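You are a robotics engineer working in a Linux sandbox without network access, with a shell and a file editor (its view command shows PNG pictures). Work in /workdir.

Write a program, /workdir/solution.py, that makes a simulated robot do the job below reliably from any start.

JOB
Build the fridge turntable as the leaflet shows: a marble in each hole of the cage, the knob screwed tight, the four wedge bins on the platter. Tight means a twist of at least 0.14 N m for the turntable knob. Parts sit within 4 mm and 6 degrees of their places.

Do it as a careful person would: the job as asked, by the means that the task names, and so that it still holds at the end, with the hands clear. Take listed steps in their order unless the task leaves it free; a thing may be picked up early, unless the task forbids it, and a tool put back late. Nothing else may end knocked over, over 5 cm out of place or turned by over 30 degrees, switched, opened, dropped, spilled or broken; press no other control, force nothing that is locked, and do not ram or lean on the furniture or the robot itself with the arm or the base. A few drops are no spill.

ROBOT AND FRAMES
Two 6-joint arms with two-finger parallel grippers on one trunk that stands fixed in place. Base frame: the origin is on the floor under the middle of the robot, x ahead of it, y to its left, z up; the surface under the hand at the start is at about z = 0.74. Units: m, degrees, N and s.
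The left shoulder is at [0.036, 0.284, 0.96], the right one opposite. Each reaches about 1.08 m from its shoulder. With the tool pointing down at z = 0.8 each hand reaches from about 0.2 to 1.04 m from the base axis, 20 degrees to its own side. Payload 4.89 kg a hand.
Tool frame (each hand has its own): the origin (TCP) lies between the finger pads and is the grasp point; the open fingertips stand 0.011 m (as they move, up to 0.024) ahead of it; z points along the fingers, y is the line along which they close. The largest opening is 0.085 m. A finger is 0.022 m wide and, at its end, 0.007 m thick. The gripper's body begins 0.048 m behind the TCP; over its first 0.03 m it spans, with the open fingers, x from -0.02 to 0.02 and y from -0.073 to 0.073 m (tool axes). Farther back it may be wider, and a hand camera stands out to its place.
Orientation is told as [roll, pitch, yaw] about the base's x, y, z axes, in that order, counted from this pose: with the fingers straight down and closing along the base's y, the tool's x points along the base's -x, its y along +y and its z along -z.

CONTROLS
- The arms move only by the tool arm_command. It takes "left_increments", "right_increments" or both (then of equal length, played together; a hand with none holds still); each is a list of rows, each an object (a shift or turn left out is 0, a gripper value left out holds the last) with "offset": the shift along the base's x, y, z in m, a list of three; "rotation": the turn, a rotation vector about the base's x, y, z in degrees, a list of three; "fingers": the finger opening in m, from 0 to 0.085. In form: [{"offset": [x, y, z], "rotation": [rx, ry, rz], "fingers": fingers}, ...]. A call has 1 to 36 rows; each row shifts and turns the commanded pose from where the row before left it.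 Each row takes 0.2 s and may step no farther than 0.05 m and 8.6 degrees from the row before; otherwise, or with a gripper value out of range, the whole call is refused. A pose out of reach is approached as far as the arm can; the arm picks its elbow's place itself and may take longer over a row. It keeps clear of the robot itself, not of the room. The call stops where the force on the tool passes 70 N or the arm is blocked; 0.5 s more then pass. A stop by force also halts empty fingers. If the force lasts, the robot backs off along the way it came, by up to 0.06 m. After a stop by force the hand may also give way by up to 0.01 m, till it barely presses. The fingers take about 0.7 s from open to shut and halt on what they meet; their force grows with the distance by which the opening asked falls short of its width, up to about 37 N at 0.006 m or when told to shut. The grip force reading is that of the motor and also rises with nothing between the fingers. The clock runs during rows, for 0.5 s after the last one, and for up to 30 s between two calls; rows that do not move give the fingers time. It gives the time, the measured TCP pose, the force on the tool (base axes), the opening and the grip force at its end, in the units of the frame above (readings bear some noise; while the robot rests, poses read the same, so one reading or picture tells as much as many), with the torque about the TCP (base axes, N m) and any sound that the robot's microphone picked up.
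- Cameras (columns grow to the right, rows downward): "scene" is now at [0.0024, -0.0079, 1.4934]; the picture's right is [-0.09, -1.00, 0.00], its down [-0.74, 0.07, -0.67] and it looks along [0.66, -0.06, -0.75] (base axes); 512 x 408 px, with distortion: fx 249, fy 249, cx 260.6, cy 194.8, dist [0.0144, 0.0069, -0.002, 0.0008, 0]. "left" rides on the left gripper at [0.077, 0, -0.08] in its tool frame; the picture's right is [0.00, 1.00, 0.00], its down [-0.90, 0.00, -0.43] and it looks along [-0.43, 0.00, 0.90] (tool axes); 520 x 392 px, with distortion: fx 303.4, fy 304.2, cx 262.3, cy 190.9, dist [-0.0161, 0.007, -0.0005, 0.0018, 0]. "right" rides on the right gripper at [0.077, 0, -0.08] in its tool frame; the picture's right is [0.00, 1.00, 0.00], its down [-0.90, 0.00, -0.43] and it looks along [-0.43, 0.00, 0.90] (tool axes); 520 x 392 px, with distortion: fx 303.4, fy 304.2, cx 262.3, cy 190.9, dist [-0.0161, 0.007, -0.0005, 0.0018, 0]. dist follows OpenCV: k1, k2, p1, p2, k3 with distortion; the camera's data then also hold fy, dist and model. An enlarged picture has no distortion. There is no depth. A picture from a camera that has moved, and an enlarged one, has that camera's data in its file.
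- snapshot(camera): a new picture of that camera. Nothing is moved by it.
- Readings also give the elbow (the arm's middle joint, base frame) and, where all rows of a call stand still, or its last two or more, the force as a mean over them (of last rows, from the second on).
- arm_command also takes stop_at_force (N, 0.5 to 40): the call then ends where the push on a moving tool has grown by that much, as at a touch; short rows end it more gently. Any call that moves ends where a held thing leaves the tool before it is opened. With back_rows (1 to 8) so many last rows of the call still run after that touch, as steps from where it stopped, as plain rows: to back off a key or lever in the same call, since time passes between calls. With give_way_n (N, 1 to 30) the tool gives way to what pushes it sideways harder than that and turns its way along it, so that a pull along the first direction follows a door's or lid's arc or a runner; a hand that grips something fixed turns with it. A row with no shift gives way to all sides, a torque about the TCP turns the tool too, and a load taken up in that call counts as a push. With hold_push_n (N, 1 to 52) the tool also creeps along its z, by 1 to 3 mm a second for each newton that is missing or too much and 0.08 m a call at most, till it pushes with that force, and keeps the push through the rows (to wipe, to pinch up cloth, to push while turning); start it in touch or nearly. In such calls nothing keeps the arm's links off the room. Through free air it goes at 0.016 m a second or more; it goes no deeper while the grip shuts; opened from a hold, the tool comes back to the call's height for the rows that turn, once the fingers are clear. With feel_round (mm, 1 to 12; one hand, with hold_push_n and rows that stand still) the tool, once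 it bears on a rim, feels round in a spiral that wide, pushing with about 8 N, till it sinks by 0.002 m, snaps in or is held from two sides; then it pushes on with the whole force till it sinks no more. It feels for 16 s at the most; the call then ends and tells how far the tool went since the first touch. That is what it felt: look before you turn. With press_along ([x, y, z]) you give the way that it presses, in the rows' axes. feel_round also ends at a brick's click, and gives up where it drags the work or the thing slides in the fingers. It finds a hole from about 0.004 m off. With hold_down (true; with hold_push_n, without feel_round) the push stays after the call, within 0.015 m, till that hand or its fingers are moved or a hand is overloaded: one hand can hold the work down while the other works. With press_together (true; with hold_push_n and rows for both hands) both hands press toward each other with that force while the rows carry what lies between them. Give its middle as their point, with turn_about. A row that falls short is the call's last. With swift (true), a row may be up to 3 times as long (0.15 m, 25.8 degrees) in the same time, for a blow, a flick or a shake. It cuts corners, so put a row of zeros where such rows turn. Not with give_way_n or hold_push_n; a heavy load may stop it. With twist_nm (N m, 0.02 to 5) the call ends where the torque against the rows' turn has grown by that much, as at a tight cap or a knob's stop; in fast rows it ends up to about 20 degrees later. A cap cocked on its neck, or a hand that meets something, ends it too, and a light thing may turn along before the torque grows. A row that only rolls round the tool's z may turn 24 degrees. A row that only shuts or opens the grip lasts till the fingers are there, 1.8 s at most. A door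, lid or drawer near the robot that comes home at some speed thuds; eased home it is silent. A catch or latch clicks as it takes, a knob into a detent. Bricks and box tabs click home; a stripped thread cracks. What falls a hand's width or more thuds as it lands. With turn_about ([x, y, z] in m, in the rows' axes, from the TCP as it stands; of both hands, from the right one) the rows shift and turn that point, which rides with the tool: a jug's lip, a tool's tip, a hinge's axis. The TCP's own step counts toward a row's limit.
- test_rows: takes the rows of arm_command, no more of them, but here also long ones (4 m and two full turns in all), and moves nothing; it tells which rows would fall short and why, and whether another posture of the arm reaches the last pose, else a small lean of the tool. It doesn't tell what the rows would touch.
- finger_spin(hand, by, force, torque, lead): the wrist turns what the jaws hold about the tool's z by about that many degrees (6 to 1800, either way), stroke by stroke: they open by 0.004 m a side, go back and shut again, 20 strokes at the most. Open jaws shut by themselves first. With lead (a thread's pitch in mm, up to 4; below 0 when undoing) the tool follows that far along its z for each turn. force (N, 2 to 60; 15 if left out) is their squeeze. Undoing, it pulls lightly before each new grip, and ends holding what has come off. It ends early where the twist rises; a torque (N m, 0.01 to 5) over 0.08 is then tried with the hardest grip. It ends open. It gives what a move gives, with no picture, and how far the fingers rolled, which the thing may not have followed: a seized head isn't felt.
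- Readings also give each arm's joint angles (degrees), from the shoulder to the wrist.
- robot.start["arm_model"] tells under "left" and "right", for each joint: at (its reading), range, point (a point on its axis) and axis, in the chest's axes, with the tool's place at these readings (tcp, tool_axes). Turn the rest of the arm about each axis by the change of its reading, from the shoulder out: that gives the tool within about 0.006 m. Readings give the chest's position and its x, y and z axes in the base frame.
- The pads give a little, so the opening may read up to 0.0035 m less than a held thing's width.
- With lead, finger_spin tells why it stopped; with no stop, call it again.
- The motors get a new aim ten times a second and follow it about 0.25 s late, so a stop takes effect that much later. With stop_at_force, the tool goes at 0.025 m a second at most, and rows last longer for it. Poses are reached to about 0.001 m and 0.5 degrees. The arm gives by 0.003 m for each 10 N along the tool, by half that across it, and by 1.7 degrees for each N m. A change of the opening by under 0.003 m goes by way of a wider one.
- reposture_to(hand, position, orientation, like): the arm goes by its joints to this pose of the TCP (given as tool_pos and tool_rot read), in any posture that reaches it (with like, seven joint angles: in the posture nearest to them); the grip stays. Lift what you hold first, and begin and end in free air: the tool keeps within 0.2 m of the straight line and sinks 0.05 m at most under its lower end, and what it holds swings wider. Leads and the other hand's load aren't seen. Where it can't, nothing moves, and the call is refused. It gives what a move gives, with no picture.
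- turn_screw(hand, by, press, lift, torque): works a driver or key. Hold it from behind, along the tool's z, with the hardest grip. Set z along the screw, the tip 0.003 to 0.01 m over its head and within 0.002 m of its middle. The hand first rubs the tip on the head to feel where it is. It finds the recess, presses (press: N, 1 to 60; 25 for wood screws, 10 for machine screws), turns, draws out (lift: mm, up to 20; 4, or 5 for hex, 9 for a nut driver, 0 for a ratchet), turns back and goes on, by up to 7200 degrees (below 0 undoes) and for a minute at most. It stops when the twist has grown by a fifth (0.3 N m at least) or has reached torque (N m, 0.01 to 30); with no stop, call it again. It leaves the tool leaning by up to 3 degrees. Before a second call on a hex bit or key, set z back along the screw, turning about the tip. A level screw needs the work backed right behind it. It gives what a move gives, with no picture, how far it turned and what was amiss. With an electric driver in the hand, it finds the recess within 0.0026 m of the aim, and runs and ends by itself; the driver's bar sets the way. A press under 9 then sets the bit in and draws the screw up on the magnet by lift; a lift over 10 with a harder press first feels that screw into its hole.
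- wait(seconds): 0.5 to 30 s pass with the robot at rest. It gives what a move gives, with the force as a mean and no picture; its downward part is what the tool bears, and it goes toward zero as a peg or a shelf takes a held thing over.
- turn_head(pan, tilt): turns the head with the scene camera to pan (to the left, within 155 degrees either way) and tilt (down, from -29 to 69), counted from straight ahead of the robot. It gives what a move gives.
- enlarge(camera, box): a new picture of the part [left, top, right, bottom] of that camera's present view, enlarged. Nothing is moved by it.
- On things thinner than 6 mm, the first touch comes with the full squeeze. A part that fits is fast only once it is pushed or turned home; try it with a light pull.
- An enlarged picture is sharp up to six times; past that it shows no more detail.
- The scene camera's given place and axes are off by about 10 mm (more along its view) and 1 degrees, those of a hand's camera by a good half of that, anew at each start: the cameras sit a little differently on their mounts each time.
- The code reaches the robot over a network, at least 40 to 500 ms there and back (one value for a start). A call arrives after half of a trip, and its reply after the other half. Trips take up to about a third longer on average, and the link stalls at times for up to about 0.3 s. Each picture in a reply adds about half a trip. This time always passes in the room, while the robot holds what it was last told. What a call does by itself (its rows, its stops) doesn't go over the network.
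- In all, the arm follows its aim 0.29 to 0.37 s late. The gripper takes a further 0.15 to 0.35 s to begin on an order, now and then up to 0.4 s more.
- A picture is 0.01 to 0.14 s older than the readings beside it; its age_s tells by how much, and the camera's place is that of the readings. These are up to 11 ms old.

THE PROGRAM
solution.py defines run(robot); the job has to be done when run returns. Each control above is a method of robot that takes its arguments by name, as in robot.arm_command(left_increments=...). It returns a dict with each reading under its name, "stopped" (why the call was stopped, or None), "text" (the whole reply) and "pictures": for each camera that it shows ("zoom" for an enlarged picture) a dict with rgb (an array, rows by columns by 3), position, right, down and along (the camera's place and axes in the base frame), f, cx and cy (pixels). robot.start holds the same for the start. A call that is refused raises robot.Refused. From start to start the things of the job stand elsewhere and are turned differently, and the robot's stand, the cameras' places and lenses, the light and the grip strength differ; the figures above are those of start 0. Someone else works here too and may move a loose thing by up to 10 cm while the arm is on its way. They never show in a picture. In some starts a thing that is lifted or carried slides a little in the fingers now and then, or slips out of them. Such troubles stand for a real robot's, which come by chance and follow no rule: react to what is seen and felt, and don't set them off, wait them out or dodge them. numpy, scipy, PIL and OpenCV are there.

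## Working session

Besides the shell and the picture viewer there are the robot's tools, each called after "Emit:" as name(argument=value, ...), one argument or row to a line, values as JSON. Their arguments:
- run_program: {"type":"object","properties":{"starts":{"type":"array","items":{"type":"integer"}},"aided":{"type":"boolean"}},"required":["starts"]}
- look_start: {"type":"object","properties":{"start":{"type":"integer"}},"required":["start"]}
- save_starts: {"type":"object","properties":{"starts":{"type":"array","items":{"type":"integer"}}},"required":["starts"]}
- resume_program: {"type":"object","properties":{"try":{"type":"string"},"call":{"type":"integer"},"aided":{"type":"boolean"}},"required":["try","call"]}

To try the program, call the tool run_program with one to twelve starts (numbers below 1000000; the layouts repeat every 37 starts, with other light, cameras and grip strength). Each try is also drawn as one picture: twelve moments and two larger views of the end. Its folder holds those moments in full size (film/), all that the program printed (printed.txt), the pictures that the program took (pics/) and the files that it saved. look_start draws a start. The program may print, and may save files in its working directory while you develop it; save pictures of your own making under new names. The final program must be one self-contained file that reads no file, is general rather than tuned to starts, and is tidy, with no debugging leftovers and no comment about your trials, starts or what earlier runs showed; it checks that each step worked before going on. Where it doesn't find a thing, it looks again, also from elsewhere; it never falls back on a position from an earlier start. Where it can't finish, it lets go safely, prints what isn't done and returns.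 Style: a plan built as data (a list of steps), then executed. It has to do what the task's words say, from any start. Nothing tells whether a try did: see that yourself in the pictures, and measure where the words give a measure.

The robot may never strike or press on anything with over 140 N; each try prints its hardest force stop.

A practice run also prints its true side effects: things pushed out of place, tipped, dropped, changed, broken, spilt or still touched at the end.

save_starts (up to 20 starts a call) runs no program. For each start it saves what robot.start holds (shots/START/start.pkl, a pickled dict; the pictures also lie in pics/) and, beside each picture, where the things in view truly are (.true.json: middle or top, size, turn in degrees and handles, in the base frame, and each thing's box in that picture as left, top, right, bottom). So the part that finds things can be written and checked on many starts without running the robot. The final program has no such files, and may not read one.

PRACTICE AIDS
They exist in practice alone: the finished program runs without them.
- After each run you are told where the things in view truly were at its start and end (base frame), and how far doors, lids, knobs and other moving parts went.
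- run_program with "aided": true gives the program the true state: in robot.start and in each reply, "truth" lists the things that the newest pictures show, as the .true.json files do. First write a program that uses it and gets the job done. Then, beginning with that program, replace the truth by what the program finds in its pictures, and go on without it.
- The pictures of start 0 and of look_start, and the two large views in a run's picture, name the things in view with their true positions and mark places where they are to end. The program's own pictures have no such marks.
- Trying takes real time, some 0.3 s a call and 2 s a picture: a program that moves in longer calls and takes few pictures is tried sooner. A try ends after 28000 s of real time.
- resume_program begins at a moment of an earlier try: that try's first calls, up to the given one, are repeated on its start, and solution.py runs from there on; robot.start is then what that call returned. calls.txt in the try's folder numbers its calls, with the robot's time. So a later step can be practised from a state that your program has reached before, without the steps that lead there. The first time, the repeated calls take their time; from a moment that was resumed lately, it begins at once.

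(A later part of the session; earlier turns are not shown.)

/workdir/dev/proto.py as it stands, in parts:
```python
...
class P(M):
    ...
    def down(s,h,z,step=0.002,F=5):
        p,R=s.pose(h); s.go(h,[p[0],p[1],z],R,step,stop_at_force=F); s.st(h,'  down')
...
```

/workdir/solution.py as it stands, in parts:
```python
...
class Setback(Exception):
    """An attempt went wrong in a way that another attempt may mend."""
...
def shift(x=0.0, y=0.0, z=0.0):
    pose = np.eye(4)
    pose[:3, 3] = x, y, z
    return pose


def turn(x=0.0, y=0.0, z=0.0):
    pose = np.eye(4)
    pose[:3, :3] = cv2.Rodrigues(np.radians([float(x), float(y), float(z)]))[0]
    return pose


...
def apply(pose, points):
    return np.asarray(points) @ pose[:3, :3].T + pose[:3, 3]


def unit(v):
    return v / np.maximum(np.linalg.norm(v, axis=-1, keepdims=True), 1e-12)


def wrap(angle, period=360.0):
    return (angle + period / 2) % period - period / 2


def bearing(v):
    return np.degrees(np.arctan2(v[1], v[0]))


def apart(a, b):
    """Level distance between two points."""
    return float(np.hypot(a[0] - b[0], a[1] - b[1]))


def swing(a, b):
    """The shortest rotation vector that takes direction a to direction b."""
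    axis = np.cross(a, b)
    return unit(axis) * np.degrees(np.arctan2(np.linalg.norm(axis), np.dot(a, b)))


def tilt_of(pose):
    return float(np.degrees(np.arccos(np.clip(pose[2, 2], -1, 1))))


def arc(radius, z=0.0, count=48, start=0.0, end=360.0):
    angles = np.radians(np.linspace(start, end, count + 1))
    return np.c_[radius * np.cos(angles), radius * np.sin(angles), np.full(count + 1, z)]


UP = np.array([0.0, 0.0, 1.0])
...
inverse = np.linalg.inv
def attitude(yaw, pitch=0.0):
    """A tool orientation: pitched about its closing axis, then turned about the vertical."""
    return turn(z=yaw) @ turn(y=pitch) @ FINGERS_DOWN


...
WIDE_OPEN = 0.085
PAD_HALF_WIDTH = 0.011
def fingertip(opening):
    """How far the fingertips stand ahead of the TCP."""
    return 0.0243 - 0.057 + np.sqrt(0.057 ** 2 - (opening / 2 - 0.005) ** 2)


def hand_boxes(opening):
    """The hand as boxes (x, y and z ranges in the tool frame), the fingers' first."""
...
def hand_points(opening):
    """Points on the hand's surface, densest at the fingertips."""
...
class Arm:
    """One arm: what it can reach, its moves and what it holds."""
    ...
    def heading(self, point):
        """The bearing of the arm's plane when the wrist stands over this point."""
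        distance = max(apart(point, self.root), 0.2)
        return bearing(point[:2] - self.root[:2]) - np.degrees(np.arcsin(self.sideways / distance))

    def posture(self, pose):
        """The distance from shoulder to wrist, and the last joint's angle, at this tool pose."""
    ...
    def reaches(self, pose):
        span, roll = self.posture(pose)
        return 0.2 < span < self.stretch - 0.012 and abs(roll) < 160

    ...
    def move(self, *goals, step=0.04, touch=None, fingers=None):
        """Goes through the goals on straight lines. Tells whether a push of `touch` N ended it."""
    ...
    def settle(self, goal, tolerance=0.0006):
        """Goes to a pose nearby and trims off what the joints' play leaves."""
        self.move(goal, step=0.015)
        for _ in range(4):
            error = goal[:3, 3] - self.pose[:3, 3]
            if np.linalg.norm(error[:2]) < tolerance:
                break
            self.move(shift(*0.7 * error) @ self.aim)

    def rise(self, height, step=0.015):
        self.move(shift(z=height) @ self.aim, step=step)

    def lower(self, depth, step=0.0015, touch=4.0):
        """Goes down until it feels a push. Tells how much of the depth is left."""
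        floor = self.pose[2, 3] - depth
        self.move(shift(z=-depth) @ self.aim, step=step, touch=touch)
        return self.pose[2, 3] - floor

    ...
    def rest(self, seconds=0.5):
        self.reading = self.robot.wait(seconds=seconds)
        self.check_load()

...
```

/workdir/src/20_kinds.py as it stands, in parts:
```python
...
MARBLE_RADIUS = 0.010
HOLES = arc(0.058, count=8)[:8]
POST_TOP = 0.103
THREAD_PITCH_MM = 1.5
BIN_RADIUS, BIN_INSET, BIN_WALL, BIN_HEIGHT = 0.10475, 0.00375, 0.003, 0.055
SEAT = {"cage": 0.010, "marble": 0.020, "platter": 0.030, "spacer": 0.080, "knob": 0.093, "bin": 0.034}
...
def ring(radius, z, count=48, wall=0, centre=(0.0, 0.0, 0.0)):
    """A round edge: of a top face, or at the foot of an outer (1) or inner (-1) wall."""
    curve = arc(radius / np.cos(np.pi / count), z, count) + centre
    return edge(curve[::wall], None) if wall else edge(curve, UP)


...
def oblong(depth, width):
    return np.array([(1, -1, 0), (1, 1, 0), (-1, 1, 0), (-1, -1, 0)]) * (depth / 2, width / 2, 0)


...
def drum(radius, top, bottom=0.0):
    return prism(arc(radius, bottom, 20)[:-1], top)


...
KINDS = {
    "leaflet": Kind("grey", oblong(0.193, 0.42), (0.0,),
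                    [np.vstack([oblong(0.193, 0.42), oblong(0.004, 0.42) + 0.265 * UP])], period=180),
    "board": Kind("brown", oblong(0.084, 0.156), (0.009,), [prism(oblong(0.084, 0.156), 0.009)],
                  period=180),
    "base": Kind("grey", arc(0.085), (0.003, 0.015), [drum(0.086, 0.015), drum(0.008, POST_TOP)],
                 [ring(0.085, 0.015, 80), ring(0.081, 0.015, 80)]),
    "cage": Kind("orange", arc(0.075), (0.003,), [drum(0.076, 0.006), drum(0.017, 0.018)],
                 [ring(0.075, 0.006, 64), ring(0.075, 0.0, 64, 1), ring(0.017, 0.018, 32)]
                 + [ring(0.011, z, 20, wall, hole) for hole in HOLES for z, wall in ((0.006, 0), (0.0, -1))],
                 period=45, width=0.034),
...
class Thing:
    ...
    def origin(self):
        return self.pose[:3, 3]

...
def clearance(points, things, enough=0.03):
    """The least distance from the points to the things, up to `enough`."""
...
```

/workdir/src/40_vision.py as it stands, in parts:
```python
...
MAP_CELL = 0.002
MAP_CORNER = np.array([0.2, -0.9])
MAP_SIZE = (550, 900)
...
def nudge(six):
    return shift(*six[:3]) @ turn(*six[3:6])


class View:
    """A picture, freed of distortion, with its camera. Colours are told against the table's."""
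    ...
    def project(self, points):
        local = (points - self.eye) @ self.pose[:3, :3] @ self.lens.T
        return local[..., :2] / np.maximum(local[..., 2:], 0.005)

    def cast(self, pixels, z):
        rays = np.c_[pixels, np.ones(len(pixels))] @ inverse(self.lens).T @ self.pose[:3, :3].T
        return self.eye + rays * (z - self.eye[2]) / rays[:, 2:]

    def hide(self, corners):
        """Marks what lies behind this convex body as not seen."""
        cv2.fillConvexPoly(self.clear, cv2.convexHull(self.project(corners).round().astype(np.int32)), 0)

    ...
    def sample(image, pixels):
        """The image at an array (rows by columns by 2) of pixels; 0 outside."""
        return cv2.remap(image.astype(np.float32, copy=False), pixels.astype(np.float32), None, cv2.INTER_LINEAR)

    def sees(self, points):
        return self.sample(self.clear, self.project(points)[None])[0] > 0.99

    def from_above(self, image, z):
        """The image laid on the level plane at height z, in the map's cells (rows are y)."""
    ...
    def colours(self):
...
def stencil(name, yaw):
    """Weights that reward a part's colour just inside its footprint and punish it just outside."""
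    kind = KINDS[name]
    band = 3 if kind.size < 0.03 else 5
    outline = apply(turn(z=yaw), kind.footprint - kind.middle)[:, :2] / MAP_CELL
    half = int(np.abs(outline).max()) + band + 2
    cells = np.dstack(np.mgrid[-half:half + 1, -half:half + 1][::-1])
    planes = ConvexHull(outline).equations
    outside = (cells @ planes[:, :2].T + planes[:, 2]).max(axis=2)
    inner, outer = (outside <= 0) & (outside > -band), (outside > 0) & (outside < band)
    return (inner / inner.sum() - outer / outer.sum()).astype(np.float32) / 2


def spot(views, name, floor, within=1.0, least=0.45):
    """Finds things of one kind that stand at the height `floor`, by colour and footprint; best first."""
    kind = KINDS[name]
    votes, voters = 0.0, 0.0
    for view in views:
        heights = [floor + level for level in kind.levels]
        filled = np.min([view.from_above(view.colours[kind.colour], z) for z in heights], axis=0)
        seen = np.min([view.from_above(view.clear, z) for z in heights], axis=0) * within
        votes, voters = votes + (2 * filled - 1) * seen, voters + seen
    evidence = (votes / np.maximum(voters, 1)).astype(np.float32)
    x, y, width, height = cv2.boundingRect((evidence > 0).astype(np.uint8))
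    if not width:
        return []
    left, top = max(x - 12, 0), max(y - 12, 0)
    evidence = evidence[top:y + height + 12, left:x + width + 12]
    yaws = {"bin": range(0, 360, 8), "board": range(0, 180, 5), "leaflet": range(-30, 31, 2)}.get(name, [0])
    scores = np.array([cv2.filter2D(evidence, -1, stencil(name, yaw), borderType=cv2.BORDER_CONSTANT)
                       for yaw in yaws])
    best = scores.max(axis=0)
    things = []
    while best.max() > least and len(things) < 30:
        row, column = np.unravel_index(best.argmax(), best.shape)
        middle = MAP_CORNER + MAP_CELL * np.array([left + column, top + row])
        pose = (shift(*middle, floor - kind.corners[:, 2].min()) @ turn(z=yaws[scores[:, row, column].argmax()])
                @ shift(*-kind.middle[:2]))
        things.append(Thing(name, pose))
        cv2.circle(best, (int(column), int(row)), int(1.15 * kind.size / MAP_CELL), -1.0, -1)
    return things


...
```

```bash
cd /workdir && python3 - <<'EOF'
import re
def sub(f,a,b):
    s=open(f).read(); assert a in s,(f,a); open(f,'w').write(s.replace(a,b))
k='src/20_kinds.py'
sub(k,'''(0.003, 0.015), [drum(0.086, 0.015), drum(0.008, POST_TOP)],
                 [ring(0.085, 0.015, 80), ring(0.081, 0.015, 80)]),''','''(0.002, 0.014), [drum(0.086, 0.014), drum(0.008, POST_TOP)],
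                 [ring(0.0848, 0.014, 80), ring(0.0808, 0.014, 80)]),''')
sub(k,'''arc(0.075), (0.003,), [drum(0.076, 0.006), drum(0.017, 0.018)],
                 [ring(0.075, 0.006, 64), ring(0.075, 0.0, 64, 1), ring(0.017, 0.018, 32)]
                 + [ring(0.011, z, 20, wall, hole) for hole in HOLES for z, wall in ((0.006, 0), (0.0, -1))],''','''arc(0.076), (0.0, 0.007), [drum(0.077, 0.007), drum(0.017, 0.018)],
                 [ring(0.076, 0.007, 64), ring(0.017, 0.018, 32)]
                 + [ring(0.0111, 0.007, 20, centre=hole) for hole in HOLES],''')
sub('src/40_vision.py','(outside > 0) & (outside < band)','(outside > 1) & (outside < band + 1)')
sub('src/40_vision.py','within=1.0, least=0.45','within=1.0, least=0.5')
EOF
cat > src/50_bench.py <<'EOF'
# ---------------------------------------------------------------------------------- the bench

NOMINAL_TABLE = 0.74
LOOSE_KINDS = ("base", "cage", "platter", "bin", "knob", "spacer", "marble")
CUBE = np.array(list(itertools.product((-1, 1), repeat=3)), float)
CALIBRATION_VIEWS = [(0, -25, 0.28), (75, 25, 0.28), (145, 0, 0.33), (0, 25, 0.30), (-75, 0, 0.28),
                     (-145, 20, 0.30)]


class Bench:
    """What the robot knows of the table, how it looks at it and how it gets about over it."""

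    def __init__(self, robot):
        self.robot = robot
        self.arms = [Arm(robot, "left"), Arm(robot, "right")]
        self.table = NOMINAL_TABLE
        self.table_map = None
        self.table_tones = {}
        self.head_error = np.zeros(6)
        self.things = []

    def loose(self, name):
        return [thing for thing in self.things if thing.kind == name and not thing.fitted]

    def fitted(self, name):
        return [thing for thing in self.things if thing.kind == name and thing.fitted]

    def without(self, *things):
        return [thing for thing in self.things if thing not in things]

    def other(self, arm):
        return self.arms[arm is self.arms[0]]

    # ---- pictures

    def view(self, arm, around=None):
        """A picture from a hand's camera: all of it, or enlarged around some points."""
        if around is None:
            picture = self.robot.snapshot(camera=arm.name)["pictures"][arm.name]
        else:
            whole = View(self.robot.start["pictures"][arm.name])
            whole.pose = arm.pose @ arm.camera
            picture = self.enlarged(arm.name, whole, around)
        view = View(picture, arm.mount_error, self.table_tones[arm.name])
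        margin = 0.008 if arm.mount_error is None else 0.0007
        for box in hand_boxes(arm.opening)[:8]:
            view.hide(apply(arm.pose, np.array(list(itertools.product(*box))) + margin * CUBE))
        return view

    def enlarged(self, camera, whole, points):
        pixels = np.clip(whole.project(points), 0, whole.size)
        half = np.maximum(np.ptp(pixels, axis=0) / 2, np.array(whole.size) / 8)
        middle = np.clip((pixels.min(axis=0) + pixels.max(axis=0)) / 2, half, whole.size - half)
        box = [int(value) for value in np.r_[middle - half, middle + half]]
        return self.robot.enlarge(camera=camera, box=box)["pictures"]["zoom"]

    def close_up(self, arm, thing, margin=0.012):
        corners = apply(thing.pose, KINDS[thing.kind].solids[0])
        return self.view(arm, (corners[:, None] + margin * CUBE).reshape(-1, 3))

    def learn_table(self, whole):
        """Finds the table's outline, and its colour in each camera."""
        def commonest_tone(view, region):
            seen = region & (view.from_above(view.clear, self.table) > 0.99)
            tones = view.from_above(view.tone, self.table)[seen]
            tone = np.median(tones, axis=0)
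            for radius in (0.15, 0.1, 0.06, 0.06):
                tone = np.median(tones[np.linalg.norm((tones - tone)[:, :2], axis=1) < radius], axis=0)
            return tone

        y, x = np.mgrid[:MAP_SIZE[1], :MAP_SIZE[0]] * MAP_CELL + MAP_CORNER[::-1, None, None]
        whole.table_tone = commonest_tone(whole, (x > 0.4) & (x < 0.9) & (np.abs(y) < 0.5))
        wood = ndimage.binary_opening(whole.from_above(whole.colours["table"], self.table) > 0.5, iterations=3)
        labels = ndimage.label(wood)[0]
        top = (labels == np.bincount(labels[wood]).argmax()).astype(np.uint8)
        cv2.fillConvexPoly(top, cv2.convexHull(cv2.findNonZero(top)), 1)
        self.table_map = cv2.erode(top, np.ones((11, 11), np.uint8)) > 0
        self.table_tones["scene"] = whole.table_tone
        for arm in self.arms:
            self.table_tones[arm.name] = commonest_tone(View(self.robot.start["pictures"][arm.name]),
                                                        self.table_map)

    # ---- finding things

    def hidden(self, eye, point, things):
        ray = point + np.arange(0.0, 0.5, 0.005)[:, None] * unit(eye - point)
        return clearance(ray, things) < 0

    def take_in(self, views):
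        """Brings the list of loose things up to date from views that share one standpoint."""
        eye = views[0].eye

        def in_sight(thing, margin):
            kind = KINDS[thing.kind]
            rim = apply(thing.pose, kind.solids[0] + margin * unit(kind.solids[0] - kind.middle))
            return np.any([view.sees(rim) for view in views], axis=0).mean()

        for name in LOOSE_KINDS:
            wanted = KINDS[name].count - len(self.fitted(name))
            screens = [thing for thing in self.things if thing.fitted or thing.kind == "leaflet"]
            found = [thing for thing in (spot(views, name, self.table, self.table_map) if wanted else [])
                     if in_sight(thing, 0.0) > 0.75 and not self.hidden(eye, thing.middle, screens)][:wanted]
            for old in self.loose(name):
                replaced = len(found) == wanted or any(apart(old.middle, new.middle) < 0.03 for new in found)
                if replaced or (in_sight(old, 0.025) == 1 and not self.hidden(eye, old.middle, self.without(old))):
                    self.things.remove(old)
            self.things += found

    def survey(self):
        """Looks the whole table over with the head camera, the arms out of the way."""
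        for arm in self.arms:
            self.park(arm)
        whole = View(self.robot.snapshot(camera="scene")["pictures"]["scene"], self.head_error)
        if self.table_map is None:
            self.learn_table(whole)
        views = []
        for x, y in itertools.product((0.5, 0.88), (-0.46, 0.0, 0.46)):
            patch = oblong(0.5, 0.6) + (x, y, self.table)
            view = View(self.enlarged("scene", whole, patch), self.head_error, self.table_tones["scene"])
            for arm in self.arms:
                inward = turn(z=arm.heading(arm.pose[:3, 3]))[:3, 1] * arm.sideways
                view.hide(np.vstack([arm.root + 0.09 * CUBE, arm.root + inward + 0.08 * CUBE]))
            views.append(view)
        for name, least in (("leaflet", 0.25), ("board", 0.45)):
            found = spot(views, name, self.table, self.table_map, least)[:1]
            if found:
                self.things = self.without(*self.loose(name)) + found
        self.take_in(views)
        return views[0]

    def align_head(self, view, pairs):
        """Corrects the head camera's mounting from pairs of where it saw a thing and where that truly is."""
        seen, true = (np.array(points) for points in zip(*pairs))
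        pixels = view.project(seen)
        usual = np.array([0.01, 0.01, 0.015, 1.0, 1.0, 1.0])

        def misses(shares):
            view.pose = view.told_pose @ nudge(shares * usual)
            return np.r_[(view.project(true) - pixels).ravel(), shares]

        self.head_error = least_squares(misses, np.zeros(6), loss="soft_l1").x * usual

    def sweep(self, name):
        """Searches the table with the hand cameras until a loose thing of this kind turns up."""
        for x, y in itertools.product((0.9, 0.68, 0.45), (-0.45, -0.15, 0.15, 0.45)):
            point = np.array([x, y, self.table])
            arm = self.nearest_arm(point)
            try:
                self.look_at(arm, point, 0.36)
            except Setback:
                continue
            self.take_in([self.view(arm)])
            if self.loose(name):
                return

    def find(self, name):
        """The loose things of a kind; searches anew where none is known."""
        if not self.loose(name):
            self.survey()
        if not self.loose(name):
            self.sweep(name)
        if not self.loose(name):
            raise Setback(f"no loose {name} is to be seen")
        return self.loose(name)

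    def inspect(self, arm, thing):
        """Looks closely where a loose thing was, and gives the nearest of its kind, measured."""
        name = thing.kind
        for _ in range(3):
            expected = thing.middle
            self.look_at(arm, expected, 0.27 + max(KINDS[name].size - 0.07, 0) * 2)
            self.things = self.without(thing)
            self.take_in([self.view(arm)])
            near = [other for other in self.loose(name) if apart(other.middle, expected) < 0.14]
            if not near:
                break
            thing = min(near, key=lambda other: apart(other.middle, expected))
            if apart(thing.middle, expected) < 0.035:
                self.measure(self.close_up(arm, thing), thing, arm.mount_error is not None)
                return thing
        raise Setback(f"the {name} is no longer where it was seen")

    def measure(self, view, thing, calibrated=True):
        """Makes a loose thing's pose exact. It lies flat on the table unless its edges say otherwise."""
        name = thing.kind
        spin = min(KINDS[name].period / 2, 45) if name != "bin" else 10
        if name == "marble":
            sight = shift(*thing.middle) @ turn(*swing(UP, unit(view.eye - thing.middle)))
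            pose, share = fit(view, name, thing.pose, (0.006, 0.006, 0.03, 0, 0, 0), sight)
            pose = self.rested_marble(view, pose[:3, 3])
        else:
            pose, share = fit(view, name, thing.pose, (0.01, 0.01, 0 if calibrated else 0.02, 0, 0, spin))
        if share < 0.55:
            raise Setback(f"the {name} does not lie as expected")
        thing.pose = pose

    def rested_marble(self, view, middle):
        """Slides a marble along the line of sight till it rests on what is under it."""
        pixel = view.project(middle[None])
        places = [view.cast(pixel, self.table + floor + MARBLE_RADIUS)[0] for floor in (0.0, 0.009)]
        boards = self.loose("board")
        depth = clearance(places[1][None] * (1, 1, 0) + (self.table + 0.0045) * UP, boards) if boards else 0.0
        on_board = depth < 0 if abs(depth) > 0.004 else middle[2] > (places[0][2] + places[1][2]) / 2
        return shift(*places[int(on_board)])

    def calibrate(self, arm, cage):
        """Finds how a hand camera sits on its mount by viewing the cage from all sides."""
        views, poses = [], []
        for yaw, pitch, distance in CALIBRATION_VIEWS:
            try:
                self.look_at(arm, cage.middle, distance, yaw, pitch)
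            except Setback:
                continue
            view = self.close_up(arm, cage, 0.02)
            for found in spot([view], "cage", cage.origin[2], least=0.25)[:1]:
                pose = fit(view, "cage", found.pose, (0.006, 0.006, 0.02, 0, 0, 23))[0]
                pose, share = fit(view, "cage", pose, (0.002, 0.002, 0.004, 2, 2, 2))
                if share > 0.7:
                    views.append(view)
                    poses.append(pose)
        if len(views) < 4:
            raise Setback("the cage was not seen from enough sides")
        error, pose, share = solve_mount(views, poses)
        if share < 0.7:
            raise Setback("the views of the cage do not agree")
        cage.pose = pose
        arm.mount_error = error
        arm.camera = arm.camera @ nudge(error)

    # ---- getting about

    def nearest_arm(self, point):
        """The arm that has it easiest; one that is already at work is slightly preferred."""
        return min(self.arms, key=lambda arm: apart(arm.root, point) + 0.03 * self.parked(arm))

    @staticmethod
    def parked(arm):
        return np.linalg.norm(arm.pose[:3, 3] - arm.home[:3, 3]) < 0.02

    def park(self, arm):
        if not self.parked(arm):
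            arm.move(*self.route(arm, arm.home))

    def route(self, arm, goal, opening=None):
        """Waypoints to a goal: up, across at the lowest height that clears everything, and down."""
        body = hand_points(max(arm.opening, opening or 0.0))
        if arm.load:
            body = np.vstack([body, apply(arm.load.pose, KINDS[arm.load.kind].corners)])
        for height in np.arange(BIN_HEIGHT + 0.012, 0.32, 0.012):
            ends = [shift(z=max(self.table + height - apply(pose, body)[:, 2].min(), 0)) @ pose
                    for pose in (arm.aim, goal)]
            at, angle = arm.line(*ends)
            count = int(max(apart(ends[0][:3, 3], ends[1][:3, 3]) / 0.012, angle / 8)) + 2
            path = [at(share) for share in np.linspace(0, 1, count)]
            gaps = [clearance(apply(pose, body), self.things) for pose in path]
            if min(gaps) > 0.011:
                return [*ends, goal]
        raise Setback(f"the {arm.name} arm has no clear way")

    def travel(self, arm, goal, opening=None):
        self.park(self.other(arm))
        arm.move(*self.route(arm, goal, opening), step=0.025 if arm.load else 0.045, fingers=opening)

    def look_at(self, arm, point, distance, yaw=0, pitch=8):
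        """Brings the hand camera to view a point, as nearly from the wished-for side as it can."""
        sight = arm.camera[:3, :3] @ unit(np.array([0.0, -0.17, 1.0]))
        screens = [thing for thing in self.things if thing.distance(point[None])[0] > 0.005]
        options = []
        for more_yaw, more_pitch in itertools.product(range(-90, 91, 30), (8, 0, -10, -20, -30, -40, -50)):
            pose = (shift(*point) @ attitude(arm.heading(point) + yaw + more_yaw, pitch + more_pitch)
                    @ shift(*(-distance * sight - arm.camera[:3, 3])))
            body = apply(pose, hand_points(WIDE_OPEN))
            if arm.reaches(pose) and body[:, 2].min() > self.table + 0.075 and clearance(body, self.things) > 0.025:
                blocked = self.hidden((pose @ arm.camera)[:3, 3], point, screens)
                options.append((abs(more_yaw) / 50 + abs(more_pitch) / 10 + 10 * blocked, pose))
        if not options:
            raise Setback(f"the {arm.name} camera cannot get a view")
        self.travel(arm, min(options, key=lambda option: option[0])[1], WIDE_OPEN)
        arm.rest()


EOF
cat > src/60_job.py <<'EOF'
# ---------------------------------------------------------------------------------- handling

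# For round parts: the height of the pads' lowest corner and of their contact, and the pitches allowed.
ANY_PITCH = (0, -12, 12, -24, 24, -35, 35, -45, 45)
ROUND_GRIPS = {"cage": (0.0085, 0.0135, (35, -35)), "marble": (-0.007, 0.0, ANY_PITCH),
               "platter": (0.026, 0.040, ANY_PITCH[:7]), "spacer": (0.002, 0.007, ANY_PITCH),
               "knob": (0.011, 0.022, ANY_PITCH)}
HOVER = 0.035


def pinch(width, contact_height, pitch):
    """The tool pose, relative to a contact point, that keeps the pads' lowest corner that far below it."""
    sine, cosine = abs(np.sin(np.radians(pitch))), np.cos(np.radians(pitch))
    even = min(contact_height / (sine + cosine), PAD_HALF_WIDTH)
    from_side = np.interp(abs(pitch), (0, 35), (PAD_HALF_WIDTH, even))
    from_tip = (contact_height - from_side * sine) / cosine
    return attitude(0, pitch) @ shift(x=np.sign(pitch) * (PAD_HALF_WIDTH - from_side),
                                      z=from_tip - fingertip(width))


def grips(thing):
    """The ways to take hold of a thing: tool poses, each with a cost."""
    width = KINDS[thing.kind].width
    if thing.kind == "bin":
        wall = BIN_INSET + BIN_WALL / 2
        sites = [(turn(z=angle - 90) @ shift(y=BIN_RADIUS - BIN_WALL / 2), abs(angle - 45) / 20)
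                 for angle in (45, 30, 60)]
        sites += [(shift(0.058, wall), 2.0), (shift(wall, 0.058) @ turn(z=90), 2.0)]
        for (site, cost), yaw, pitch in itertools.product(sites, (0, 180), ANY_PITCH):
            yield (thing.pose @ site @ shift(z=BIN_HEIGHT - 0.011) @ turn(z=yaw) @ pinch(width, 0.015, pitch),
                   cost + abs(pitch) / 20)
        return
    lowest, contact, pitches = ROUND_GRIPS[thing.kind]
    for yaw, pitch in itertools.product(range(0, 360, 12), pitches):
        yield (thing.pose @ shift(z=contact) @ turn(z=yaw) @ pinch(width, contact - lowest, pitch),
               abs(pitch - pitches[0]) / 20)


def crowding(gap):
    """The cost of a pose that leaves this little room."""
    return 8 * max(1 - gap / 0.016, 0) ** 2


class Builder(Bench):
    """Takes parts up and sets them in their places."""

    def __init__(self, robot):
        super().__init__(robot)
        self.axis = None
        self.setbacks = 0
        self.twist = 0.0

    def seat(self, name):
        return shift(*self.axis[:2], self.table + SEAT[name])

    # ---- choosing

    def best_place(self, arm, load, places, tool, skip=None):
        """Of the (part pose, cost) places, the one that suits a load held so, and its tool pose."""
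        name = load.kind
        things = [thing for thing in self.without(skip) if not (thing.fitted and thing.kind in ("cage", "platter"))]
        body = hand_points(round(KINDS[name].width + 0.008, 3))
        options = []
        for place, cost in places:
            goal = place @ (shift(*-load.origin) if name == "marble" else inverse(load.pose))
            above = shift(z=max(self.table + POST_TOP + 0.02 - place[2, 3], 0.03)) @ goal
            if arm.reaches(goal) and arm.reaches(above):
                gap = clearance(apply(shift(z=0.006) @ goal, body), things)
                if gap > 0.002:
                    roll = abs(arm.posture(goal)[1] - arm.posture(tool)[1])
                    options.append((cost + crowding(2 * gap) + roll / 150, place, goal))
        return min(options, key=lambda option: option[0], default=None)

    def best_grip(self, arm, thing, places):
        """The grip and opening with which this arm can best take the thing to one of the places."""
        things = self.without(thing)
        options = []
        for tool, cost in grips(thing):
            if arm.reaches(tool) and arm.reaches(shift(z=0.08) @ tool):
                for extra, penalty in ((0.016, 0.0), (0.008, 1.0)):
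                    opening = round(KINDS[thing.kind].width + extra, 3)
                    gap = clearance(apply(tool, hand_points(opening)), things)
                    if gap > 0.001:
                        roll = abs(arm.posture(tool)[1])
                        options.append((cost + penalty + crowding(gap) + roll / 150, tool, opening))
        best = None
        for cost, tool, opening in sorted(options, key=lambda option: option[0])[:60]:
            if best and cost > best[0] - 0.3:
                break
            place = self.best_place(arm, Thing(thing.kind, inverse(tool) @ thing.pose), places, tool, thing)
            if place and (not best or cost + place[0] < best[0]):
                best = (cost + place[0], tool, opening)
        return best and best[1:]

    def free_places(self, name, near, skip=None):
        """Places on bare table, in easy reach, where a part can be put down."""
        kind = KINDS[name]
        things = self.without(skip)
        spots = []
        for x, y in itertools.product(np.arange(0.42, 0.85, 0.03), np.arange(-0.54, 0.55, 0.03)):
            middle = np.array([x, y, self.table + 0.004])
            column, row = ((middle[:2] - MAP_CORNER) / MAP_CELL).astype(int)
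            reach = int((kind.size + 0.04) / MAP_CELL)
            room = min(clearance(middle + np.outer((0, 0.03), UP), things, 0.2) - kind.size, 0.06)
            if self.axis is not None:
                room = min(room, apart(middle, self.axis) - 0.125 - kind.size)
            if room > 0.02 and self.table_map[row - reach:row + reach, column - reach:column + reach].all():
                far = max(max(apart(middle, arm.root) for arm in self.arms) - 0.8, 0)
                spots.append((apart(middle, near) - 5 * room + far, middle))
        places = []
        for cost, middle in sorted(spots, key=lambda entry: entry[0])[:3]:
            stand = shift(*middle[:2], self.table - kind.corners[:, 2].min())
            for yaw in range(0, 360, 30):
                if name == "marble":
                    places.append((stand @ attitude(yaw), cost))
                else:
                    awkward = abs(wrap(yaw - 135)) / 90 if name == "bin" else 0.0
                    places.append((stand @ turn(z=yaw) @ shift(*-kind.middle[:2]), cost + awkward))
        return places

    # ---- taking up and putting down

    def take(self, arm, thing, tool, opening):
        name = thing.kind
        self.travel(arm, shift(z=HOVER) @ tool, opening)
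        arm.rest()
        seen = thing.pose
        self.measure(self.close_up(arm, thing), thing)
        moved = thing.middle - apply(seen, KINDS[name].middle)
        if np.linalg.norm(moved) > 0.004:
            raise Setback(f"the {name} has moved")
        tool = shift(*moved) @ tool
        arm.settle(shift(z=HOVER) @ tool, 0.001)
        if arm.lower(arm.pose[2, 3] - tool[2, 3], step=0.003) > 0.002:
            raise Setback(f"the fingers met something on the way to the {name}")
        arm.grip(0.0)
        if abs(arm.opening - KINDS[name].width) > min(0.0035, 0.7 * KINDS[name].width):
            arm.grip(opening)
            raise Setback(f"the fingers did not close on the {name}")
        self.things.remove(thing)
        arm.load = Thing(name, inverse(arm.pose) @ thing.pose)
        arm.rise(0.02, step=0.008)

    def check_hold(self, arm):
        """Measures how the part lies in the fingers now."""
        arm.rest()
        load, tool = arm.load, arm.pose
        held = Thing(load.kind, tool @ load.pose)
        view = self.close_up(arm, held)
        pads = tool @ shift(z=fingertip(arm.opening) - 0.01)
        spans = (0.008, 0.001, 0.008) + ((0, 0, 0) if load.kind == "marble" else (1, 10, 1.5))
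        pose, share = fit(view, load.kind, held.pose, spans, pads)
        if share < 0.5:
            raise Setback(f"the {load.kind} lies askew in the fingers")
        load.pose = inverse(tool) @ pose

    def carry(self, arm, places, height):
        """Brings the load to hang exactly `height` over the best of the places, and gives that place."""
        for _ in range(4):
            choice = self.best_place(arm, arm.load, places, arm.aim)
            if not choice:
                raise Setback(f"the {arm.load.kind} cannot be set down as it is held")
            _, place, goal = choice
            goal = shift(z=height) @ goal
            change = np.abs(apply(goal, CUBE * 0.05) - apply(arm.pose, CUBE * 0.05)).max()
            if change < 0.012 and _:
                arm.settle(goal)
                return place
            self.travel(arm, goal) if change > 0.03 else arm.move(goal, step=0.01)
            self.check_hold(arm)
        raise Setback(f"the {arm.load.kind} does not stay put in the fingers")

    def let_go(self, arm, fitted=False):
        thing = Thing(arm.load.kind, arm.pose @ arm.load.pose, fitted)
        arm.grip(KINDS[thing.kind].width + 0.009)
        arm.rise(0.04, step=0.008)
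        self.things.append(thing)
        return thing

    def put_down(self, arm):
        """Sets the load on a free spot of the table."""
        self.carry(arm, self.free_places(arm.load.kind, arm.pose[:3, 3]), 0.025)
        arm.lower(0.028)
        return self.let_go(arm)

    def move_aside(self, arm, thing):
        grip = self.best_grip(arm, thing, self.free_places(thing.kind, thing.middle, thing))
        if not grip:
            raise Setback(f"the {arm.name} hand cannot get at the {thing.kind}")
        self.take(arm, thing, *grip)
        return self.put_down(arm)

    def ready(self, arm):
        if arm.mount_error is None:
            self.calibrate(arm, (self.fitted("cage") or self.find("cage"))[0])
        return arm

    def fetch(self, name, places):
        """Takes up a loose part so that it can go to one of the places, by way of a nearer spot if need be."""
        found = sorted(self.find(name), key=lambda thing: thing.middle[1])
        thing = found[self.setbacks // 2 % len(found)]
        arm = self.nearest_arm(thing.middle)
        for _ in range(3):
            thing = self.inspect(self.ready(arm), thing)
            grip = self.best_grip(arm, thing, places)
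            if grip:
                self.take(arm, thing, *grip)
                return arm
            if self.best_grip(self.other(arm), thing, places):
                arm = self.other(arm)
            else:
                thing = self.move_aside(arm, thing)
        raise Setback(f"neither hand can bring the {name} to its place")

    # ---- the steps

    def get_bearings(self):
        """Surveys the table, calibrates a hand camera on the cage and the head camera on that."""
        head = self.survey()
        rough = [(thing.kind, thing.middle) for thing in self.things if thing.kind in LOOSE_KINDS]
        cage = self.find("cage")[0]
        arm = self.nearest_arm(cage.middle)
        cage = self.inspect(arm, cage)
        self.ready(arm)
        self.table = cage.origin[2]
        self.things = [thing for thing in self.things if thing.kind != "marble"]
        before = list(self.things)
        base = self.inspect(arm, self.find("base")[0])
        exact = [cage, base] + [thing for thing in self.without(base, *before) if thing.kind != "cage"]
        pairs = []
        for thing in exact:
            alike = [middle for kind, middle in rough if kind == thing.kind and apart(middle, thing.middle) < 0.05]
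            if len(alike) == 1:
                pairs.append((alike[0], thing.middle))
        if pairs:
            self.align_head(head, pairs)
        self.survey()
        self.axis = base.origin

    def has_bearings(self):
        return self.axis is not None

    def make_room(self):
        """Moves away the loose parts that would be under the platter or in the fingers' way."""
        for thing in self.crowders():
            arm = self.ready(self.nearest_arm(thing.middle))
            self.move_aside(arm, self.inspect(arm, thing))

    def crowders(self):
        line = self.seat("cage")[None, :3, 3]
        return [thing for name in ("knob", "spacer", "bin") for thing in self.loose(name)
                if thing.distance(line)[0] < 0.122]

    def has_room(self):
        return not self.crowders()

    def bring_to_post(self, name):
        """Fetches a part and leaves it hanging just over the post's tip."""
        places = [(self.seat(name) @ turn(z=yaw), 0.0) for yaw in range(0, 360, 15)]
        arm = self.fetch(name, places)
        self.carry(arm, places, POST_TOP - SEAT[name] + 0.014)
        return arm

    def height_over_seat(self, arm):
        return (arm.pose @ arm.load.pose)[2, 3] - self.table - SEAT[arm.load.kind]

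    def slide_on_post(self, name):
        arm = self.bring_to_post(name)
        for touch in (4, 7, 10):
            arm.lower(self.height_over_seat(arm) + 0.002, touch=touch)
            if self.height_over_seat(arm) < 0.003:
                self.things.remove(self.let_go(arm))
                return
        raise Setback(f"the {name} does not go down the post")

    def watcher(self, height, distance):
        arm = next((arm for arm in self.arms if not self.parked(arm)), None) or self.nearest_arm(self.axis)
        self.look_at(self.ready(arm), np.r_[self.axis[:2], self.table + height], distance)
        return arm

    def see_seated(self, name):
        """Looks whether a part of the stack sits in its place, and notes it if so. Gives the view."""
        kind = KINDS[name]
        part = Thing(name, self.seat(name), fitted=True)
        view = self.close_up(self.watcher(SEAT[name], 0.2 + 1.3 * kind.size), part)
        part.pose = fit(view, name, part.pose, (0.008, 0.008, 0, 0, 0, kind.period / 2))[0]
        lean = 3 if kind.size > 0.05 else 0
        free, share = fit(view, name, part.pose, (0.002, 0.002, 0.006, lean, lean, lean))
        if share < 0.55 or abs(free[2, 3] - part.origin[2]) > 0.003 or tilt_of(free) > 3:
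            return None
        self.things = [thing for thing in self.things if thing.kind != name] + [part]
        if kind.size > 0.05:
            self.axis = part.origin
            self.things = [thing for thing in self.things if thing.kind != "base"]
            self.things.append(Thing("base", shift(*self.axis[:2], self.table), fitted=True))
        return view

    def is_seated(self, name):
        return self.see_seated(name) is not None

    def holes(self):
        return apply(self.fitted("cage")[0].pose, HOLES + MARBLE_RADIUS * UP)

    def set_marble(self, count):
        def places():
            taken = [marble.origin for marble in self.fitted("marble")]
            return [(shift(*hole) @ attitude(bearing(self.axis - hole) + off), abs(off) / 40)
                    for hole in self.holes() if all(apart(hole, other) > 0.02 for other in taken)
                    for off in (0, -20, 20, -35, 35)]

        arm = self.fetch("marble", places())
        self.carry(arm, places(), 0.03)
        fingers_room = arm.pose[2, 3] - fingertip(arm.opening) - self.table - SEAT["cage"] - 0.0085
        arm.lower(min(self.height_over_seat(arm), fingers_room), step=0.002, touch=3)
        self.things.remove(self.let_go(arm))

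    def has_marbles(self, count):
        view = self.see_seated("cage")
        if view is None:
            return False
        self.things = self.without(*self.fitted("marble"))
        for hole in self.holes():
            disc = hole + np.vstack([arc(radius, count=12) for radius in (0.002, 0.005, 0.008)])
            if view.sample(view.colours["blue"], view.project(disc)[None]).mean() > 0.45:
                self.things.append(Thing("marble", shift(*hole), fitted=True))
        return len(self.fitted("marble")) >= count

    def screw_knob(self):
        arm = self.bring_to_post("knob")
        arm.lower(0.018, step=0.0007, touch=3)
        arm.load = None
        for _ in range(5):
            arm.reading = self.robot.finger_spin(hand=arm.name, by=1800, force=20, torque=0.22, lead=THREAD_PITCH_MM)
            arm.aim = arm.pose
            if arm.reading["stopped"]:
                break
        arm.rise(0.04)

    def knob_is_tight(self):
        return self.is_seated("knob")

    def quarters(self):
        platter = self.fitted("platter")[0].pose @ shift(z=SEAT["bin"] - SEAT["platter"])
        return [platter @ turn(z=yaw) for yaw in (0, 90, 180, 270)]

    def set_bin(self, count):
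        free = [Thing("bin", pose) for pose in self.quarters()]
        free = [place for place in free if all(apart(place.middle, other.middle) > 0.04 for other in self.fitted("bin"))]
        places = [(place.pose, 10 * (place.middle[1] - place.middle[0] - self.axis[1] + self.axis[0] + 0.11)) for place in free]
        arm = self.fetch("bin", places)
        self.carry(arm, places, BIN_HEIGHT + 0.012)
        arm.lower(self.height_over_seat(arm) + 0.002, step=0.002)
        if self.height_over_seat(arm) > 0.003:
            raise Setback("the bin does not go down into its quarter")
        self.things.remove(self.let_go(arm))

    def has_bins(self, count):
        platter = self.fitted("platter")[0]
        view = self.close_up(self.watcher(0.06, 0.36), platter, 0.03)
        platter.pose = fit(view, "platter", platter.pose, (0.003, 0.003, 0, 0, 0, 45))[0]
        self.things = self.without(*self.fitted("bin"))
        for place in self.quarters():
            pose, share = fit(view, "bin", place, (0.004, 0.004, 0.004, 2, 2, 4))
            if share > 0.6:
                self.things.append(Thing("bin", pose, fitted=True))
        return len(self.fitted("bin")) >= count

    def back_off(self):
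        """After a setback: puts down what is held and lifts the hands clear."""
        for arm in self.arms:
            if arm.load:
                self.put_down(arm)


EOF
cat > src/90_plan.py <<'EOF'
# ---------------------------------------------------------------------------------- the plan

@dataclass
class Step:
    title: str
    do: callable
    is_done: callable
    arguments: tuple = ()


PLAN = [
    Step("find the parts", Builder.get_bearings, Builder.has_bearings),
    Step("cage on the post", Builder.slide_on_post, Builder.is_seated, ("cage",)),
    *(Step(f"marble {n} in the cage", Builder.set_marble, Builder.has_marbles, (n,)) for n in range(1, 9)),
    Step("room for the platter", Builder.make_room, Builder.has_room),
    Step("platter on the marbles", Builder.slide_on_post, Builder.is_seated, ("platter",)),
    Step("spacer on the post", Builder.slide_on_post, Builder.is_seated, ("spacer",)),
    Step("knob screwed tight", Builder.screw_knob, Builder.knob_is_tight),
    *(Step(f"bin {n} on the platter", Builder.set_bin, Builder.has_bins, (n,)) for n in range(1, 5)),
]
ATTEMPTS = 5


def attempt(builder, action, *arguments):
    """Runs an action and gives its result, or None after a setback."""
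    try:
        return action(builder, *arguments)
    except (Setback, builder.robot.Refused) as setback:
        print(f"  setback: {setback}")
        return None


def carry_out(builder, step):
    for builder.setbacks in range(ATTEMPTS):
        attempt(builder, step.do, *step.arguments)
        attempt(builder, Builder.back_off)
        if attempt(builder, step.is_done, *step.arguments):
            return True
    return False


def run(robot):
    builder = Builder(robot)
    for index, step in enumerate(PLAN):
        if not carry_out(builder, step):
            print("Not done:", "; ".join(rest.title for rest in PLAN[index:]))
            break
        print("done:", step.title)
    for arm in builder.arms:
        attempt(builder, Builder.park, arm)
EOF
python3 - <<'EOF'
f='/workdir/src/60_job.py'; s=open(f).read()
s=s.replace('''        for _ in range(4):
            choice =''','''        for checks in range(4):
            choice =''').replace("if change < 0.012 and _:","if checks and change < 0.012:")
open(f,'w').write(s)
EOF
cat > dev/debug.py <<'EOF'


# ===== development wrapper
import pickle as _pk, builtins as _bi, traceback as _tb, time as _time
np.set_printoptions(precision=1,suppress=True,linewidth=200)
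_NAMES={'turntable base':'base','marble cage':'cage','marble':'marble','turntable platter':'platter','spacer':'spacer','wedge bin':'bin','turntable knob':'knob','marble board':'board','turntable leaflet':'leaflet'}
_S=dict(n=0,pics=0,clock=0,truth=None,fits=[],lines=[],short=[],states={},builder=None)
def _log(*a):
    _S['lines'].append('[%d %.0fs] '%(_S['n'],_S['clock'])+' '.join(map(str,a)))
def print(*a):
    _log('##',*a)
    if not str(a[0]).startswith('done'): _S['short'].append('[%d] '%_S['n']+' '.join(map(str,a))[:110].strip())
class _Robot:
    def __init__(s,r): s.r=r; s.start=r.start; s.Refused=r.Refused
    def __getattr__(s,k):
        def f(**kw):
            r=getattr(s.r,k)(**kw); _S['n']+=1; _S['clock']=r.get('clock',_S['clock'])
            if r.get('pictures'):
                _S['pics']+=1; _S['truth']=r.get('truth')
                for p in r['pictures'].values(): p['ord']=_S['pics']; p['truth']=r.get('truth')
            else:
                extra=[l[:130] for l in r['text'].split('\n') if not l.startswith(('left_','right_','chest','head','clock','left joints','right joints','waited'))]
                h=kw.get('hand') or ('left' if 'left_increments' in kw else 'right')
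                opts={a:b for a,b in kw.items() if 'incr' not in a}
                if k!='wait' and (extra or opts) or any('sound' in l or 'heard' in l for l in extra): _log('   ',k,h,opts,r[h+'_tool_pos'],r[h+'_tool_rot'],'F',r[h+'_force'],'Tz',r[h+'_ft_torque'][2],'w',r[h+'_width'],extra)
            return r
        return f
_vi=View.__init__
def _vinit(s,p,*a,**k): _vi(s,p,*a,**k); s.ord=p.get('ord'); s.truth=p.get('truth')
View.__init__=_vinit
_fit=fit
def fit(view,name,guess,spans,frame=None):
    p,s=_fit(view,name,guess,spans,frame)
    c=KINDS[name].corners; mid=(c.min(0)+c.max(0))/2; m=apply(p,mid); e=''
    T=[t for t in view.truth or [] if _NAMES.get(t['name'])==name]
    if T:
        t=min(T,key=lambda t:np.linalg.norm(t['centre']-m)); e='ERR %s truetilt %s'%((m-t['centre'])*1000,t['tilt'])+(' yawerr %.1f'%wrap(bearing(p[:3,0])-t['yaw'],KINDS[name].period) if KINDS[name].period else '')
    who=[f.name for f in _tb.extract_stack()[-3:-1]]
    _log('  fit#%d'%len(_S['fits']),'/'.join(who),name,'q %.2f'%s,'at',m*1000,'moved',(m-apply(guess,mid))*1000,'tilt %.1f'%tilt_of(p),e)
    _S['fits'].append(dict(ord=view.ord,cam=view.pose.copy(),tone=view.table_tone,clear=np.packbits(view.clear),name=name,guess=guess,spans=spans,frame=frame,pose=p,q=s,truth=view.truth,who=who))
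    return p,s
_sm=solve_mount
def solve_mount(v,p):
    r=_sm(v,p); _log('  mount',r[0][:3]*1000,r[0][3:].round(2).tolist(),r[1][:3,3]*1000,round(r[2],2),len(v)); return r
_ti=Bench.take_in
def _take_in(s,views):
    _ti(s,views); _log('  things pic',views[0].ord,' '.join('%s(%.0f,%.0f)'%(t.kind[:3],*t.middle[:2]*1000) for t in s.things if not t.fitted))
    _S['fits'].append(dict(ord=views[0].ord,cam=views[0].pose.copy(),tone=views[0].table_tone,clear=np.packbits(views[0].clear),name=None,things=[(t.kind,t.pose) for t in s.things],truth=views[0].truth))
Bench.take_in=_take_in
_tk=Builder.take
def _take(s,arm,thing,tool,opening):
    _log('  take',arm.name,thing.kind,thing.middle*1000,'lean %.0f'%(180-tilt_of(tool)),'posture %.3f %.0f'%arm.posture(tool),'open',opening,'gap %.1f'%(1000*clearance(apply(tool,hand_points(opening)),s.without(thing))))
    _tk(s,arm,thing,tool,opening); _log('  taken w',arm.opening)
Builder.take=_take
_run=run
def run(robot):
    t0=_time.process_time()
    try: _run(_Robot(robot))
    except Exception: _log(_tb.format_exc()); _S['short'].append(_tb.format_exc()[-500:])
    open('log.txt','w').write('\n'.join(_S['lines'])+'\n'); _pk.dump(_S['fits'],open('fits.pkl','wb'))
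    _bi.print(' | '.join(_S['short']),'| pics',_S['pics'],'cpu %.0f'%(_time.process_time()-t0))
EOF
cat > build.sh <<'EOF'
#!/bin/sh
# ./build.sh [dev]
cd /workdir; if [ "$1" = dev ]; then cat src/*.py dev/debug.py $2 > solution.py; else cat src/*.py > solution.py; fi; python3 -c "exec(open('solution.py').read())" && wc -l solution.py; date
EOF
chmod +x build.sh; ./build.sh dev
```

```text
1421 solution.py
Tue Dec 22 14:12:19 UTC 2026
```

Emit:
run_program(
  starts=[0,1,5],
  aided=true,
)

```text
start 0: the program ran to its end; ended at 716 s after 398 calls; force stops 0; side effects: none; picture: runs/007_start0/film.png
truly, at the start (base frame, m): turntable base middle [0.727, -0.074, 0.792], turned -90.0 degrees; marble cage middle [0.676, -0.291, 0.749], turned -95.0 degrees; marble middle [1.023, 0.205, 0.75], turned -157.0 degrees; marble middle [0.804, -0.262, 0.75], turned 46.0 degrees; marble middle [0.558, -0.118, 0.75], turned 40.0 degrees; marble middle [0.815, -0.215, 0.75], turned -147.0 degrees; marble middle [0.876, -0.268, 0.75], turned -19.0 degrees; marble middle [0.818, -0.33, 0.75], turned -11.0 degrees; marble middle [0.873, -0.055, 0.759], turned -13.0 degrees; turntable platter middle [0.692, 0.177, 0.765], turned 108.0 degrees; spacer middle [0.929, -0.276, 0.746], turned -154.0 degrees; wedge bin middle [0.475, -0.395, 0.767], turned 114.0 degrees; wedge bin middle [0.825, -0.471, 0.767], turned -159.0 degrees; wedge bin middle [0.979, 0.096, 0.767], turned -95.0 degrees; wedge bin middle [0.935, 0.286, 0.767], turned -87.0 degrees; turntable knob middle [0.956, -0.349, 0.755], turned 17.0 degrees
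truly, at the end (base frame, m): turntable base middle [0.727, -0.074, 0.792], turned -90.0 degrees; marble cage middle [0.727, -0.073, 0.759], turned -14.0 degrees; marble middle [0.782, -0.089, 0.76], turned -114.0 degrees; marble middle [0.778, -0.043, 0.76], turned -29.0 degrees; marble middle [0.756, -0.124, 0.76], turned 104.0 degrees; marble middle [0.671, -0.059, 0.76], turned 13.0 degrees; marble middle [0.712, -0.13, 0.76], turned -127.0 degrees; marble middle [0.698, -0.022, 0.76], turned -55.0 degrees; marble middle [0.677, -0.103, 0.76], turned 20.0 degrees; marble middle [0.742, -0.016, 0.76], turned -150.0 degrees; turntable platter middle [0.727, -0.074, 0.795], turned 89.0 degrees; spacer middle [0.726, -0.074, 0.826], turned -138.0 degrees; wedge bin middle [0.475, -0.395, 0.767], turned 114.0 degrees; wedge bin middle [0.825, -0.471, 0.767], turned -159.0 degrees; wedge bin middle [0.979, 0.096, 0.767], turned -95.0 degrees; wedge bin middle [0.935, 0.286, 0.767], turned -87.0 degrees
[322] setback: the right arm did not get there: it fell short | [354] setback: the knob does not lie as expected | [364] setback: the knob does not lie as expected | [374] setback: the knob does not lie as expected | [384] setback: the knob does not lie as expected | [394] setback: the knob does not lie as expected | [397] Not done: knob screwed tight; bin 1 on the platter; bin 2 on the platter; bin 3 on the platter; bin 4 on the p | pics 108 cpu 45

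start 1: the program ran to its end; ended at 1155 s after 565 calls; force stops 0; side effects: tt knob on the floor; picture: runs/007_start1/film.png
truly, at the start (base frame, m): turntable base middle [0.703, -0.021, 0.792], turned -100.0 degrees; marble cage middle [0.651, -0.261, 0.749], turned 107.0 degrees; marble middle [0.891, 0.082, 0.75], turned -165.0 degrees; marble middle [0.872, 0.128, 0.75], turned 49.0 degrees; marble middle [0.909, -0.265, 0.75], turned 87.0 degrees; marble middle [0.918, -0.348, 0.75], turned 113.0 degrees; marble middle [0.908, -0.17, 0.75], turned 69.0 degrees; marble middle [0.979, -0.059, 0.75], turned -56.0 degrees; marble middle [0.808, -0.355, 0.75], turned -149.0 degrees; marble middle [0.876, -0.343, 0.75], turned 118.0 degrees; turntable platter middle [0.617, 0.252, 0.765], turned 26.0 degrees; spacer middle [0.8, -0.237, 0.746], turned 142.0 degrees; wedge bin middle [0.697, -0.464, 0.767], turned -94.0 degrees; wedge bin middle [0.956, -0.449, 0.767], turned -36.0 degrees; wedge bin middle [0.852, 0.216, 0.767], turned -85.0 degrees; wedge bin middle [0.992, 0.215, 0.767], turned -75.0 degrees
truly, at the end (base frame, m): turntable base middle [0.703, -0.021, 0.792], turned -100.0 degrees; turntable platter middle [0.703, -0.022, 0.795], turned -16.0 degrees; spacer middle [0.703, -0.022, 0.826], turned 158.0 degrees; wedge bin middle [0.697, -0.464, 0.767], turned -94.0 degrees; wedge bin middle [0.956, -0.449, 0.767], turned -36.0 degrees; wedge bin middle [0.852, 0.216, 0.767], turned -85.0 degrees; wedge bin middle [0.992, 0.215, 0.767], turned -75.0 degrees
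[299] setback: the platter lies askew in the fingers | [302] setback: the platter lies askew in the fingers | [338] setback: the platter lies askew in the fingers | [369] setback: the platter lies askew in the fingers | [388] setback: the knob lies askew in the fingers | [392] setback: the platter lies askew in the fingers | [444] setback: no loose knob is to be seen | [447] setback: the platter lies askew in the fingers | [451] setback: the left arm did not get there: it fell short | [454] setback: the platter lies askew in the fingers | [503] setback: no loose knob is to be seen | [506] setback: the platter lies askew in the fingers | [558] setback: no loose knob is to be seen | [561] setback: the platter lies askew in the fingers | [564] Not done: knob screwed tight; bin 1 on the platter; bin 2 on the platter; bin 3 on the platter; bin 4 on the p | pics 172 cpu 74

start 5: the program ran to its end; ended at 629 s after 328 calls; force stops 0; side effects: none; picture: runs/007_start5/film.png
truly, at the start (base frame, m): turntable base middle [0.585, 0.1, 0.792], turned -90.0 degrees; marble cage middle [0.546, -0.102, 0.749], turned -105.0 degrees; marble middle [0.825, 0.112, 0.75], turned 103.0 degrees; marble middle [0.698, -0.008, 0.75], turned -99.0 degrees; marble middle [0.768, -0.091, 0.75], turned 9.0 degrees; marble middle [0.83, 0.238, 0.75], turned -177.0 degrees; marble middle [0.831, 0.043, 0.75], turned 70.0 degrees; marble middle [0.746, -0.131, 0.75], turned 105.0 degrees; marble middle [0.775, -0.018, 0.75], turned -27.0 degrees; marble middle [0.789, 0.165, 0.759], turned 91.0 degrees; turntable platter middle [0.518, 0.41, 0.765], turned -133.0 degrees; spacer middle [0.755, -0.33, 0.746], turned -96.0 degrees; wedge bin middle [0.408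, -0.28, 0.767], turned 76.0 degrees; wedge bin middle [0.733, -0.229, 0.767], turned -157.0 degrees; wedge bin middle [0.791, 0.332, 0.767], turned -118.0 degrees; wedge bin middle [0.792, 0.574, 0.767], turned 2.0 degrees
truly, at the end (base frame, m): turntable base middle [0.585, 0.1, 0.792], turned -90.0 degrees; marble cage middle [0.585, 0.099, 0.759], turned -15.0 degrees; marble middle [0.534, 0.069, 0.76], turned 112.0 degrees; marble middle [0.6, 0.155, 0.76], turned -124.0 degrees; marble middle [0.528, 0.114, 0.76], turned -5.0 degrees; marble middle [0.635, 0.128, 0.76], turned 44.0 degrees; marble middle [0.555, 0.149, 0.76], turned 53.0 degrees; marble middle [0.569, 0.042, 0.76], turned 120.0 degrees; marble middle [0.641, 0.084, 0.76], turned 45.0 degrees; marble middle [0.789, 0.165, 0.759], turned 91.0 degrees; turntable platter middle [0.518, 0.41, 0.765], turned -133.0 degrees; spacer middle [0.755, -0.33, 0.746], turned -96.0 degrees; wedge bin middle [0.408, -0.28, 0.767], turned 76.0 degrees; wedge bin middle [0.733, -0.229, 0.767], turned -157.0 degrees; wedge bin middle [0.791, 0.332, 0.767], turned -118.0 degrees; wedge bin middle [0.792, 0.574, 0.767], turned 2.0 degrees
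[240] setback: the marble has moved | [250] setback: the marble has moved | [284] setback: the marble has moved | [294] setback: the marble has moved | [304] setback: the marble has moved | [314] setback: the marble has moved | [324] setback: the marble has moved | [327] Not done: marble 8 in the cage; room for the platter; platter on the marbles; spacer on the post; knob screwed | pics 99 cpu 46
```

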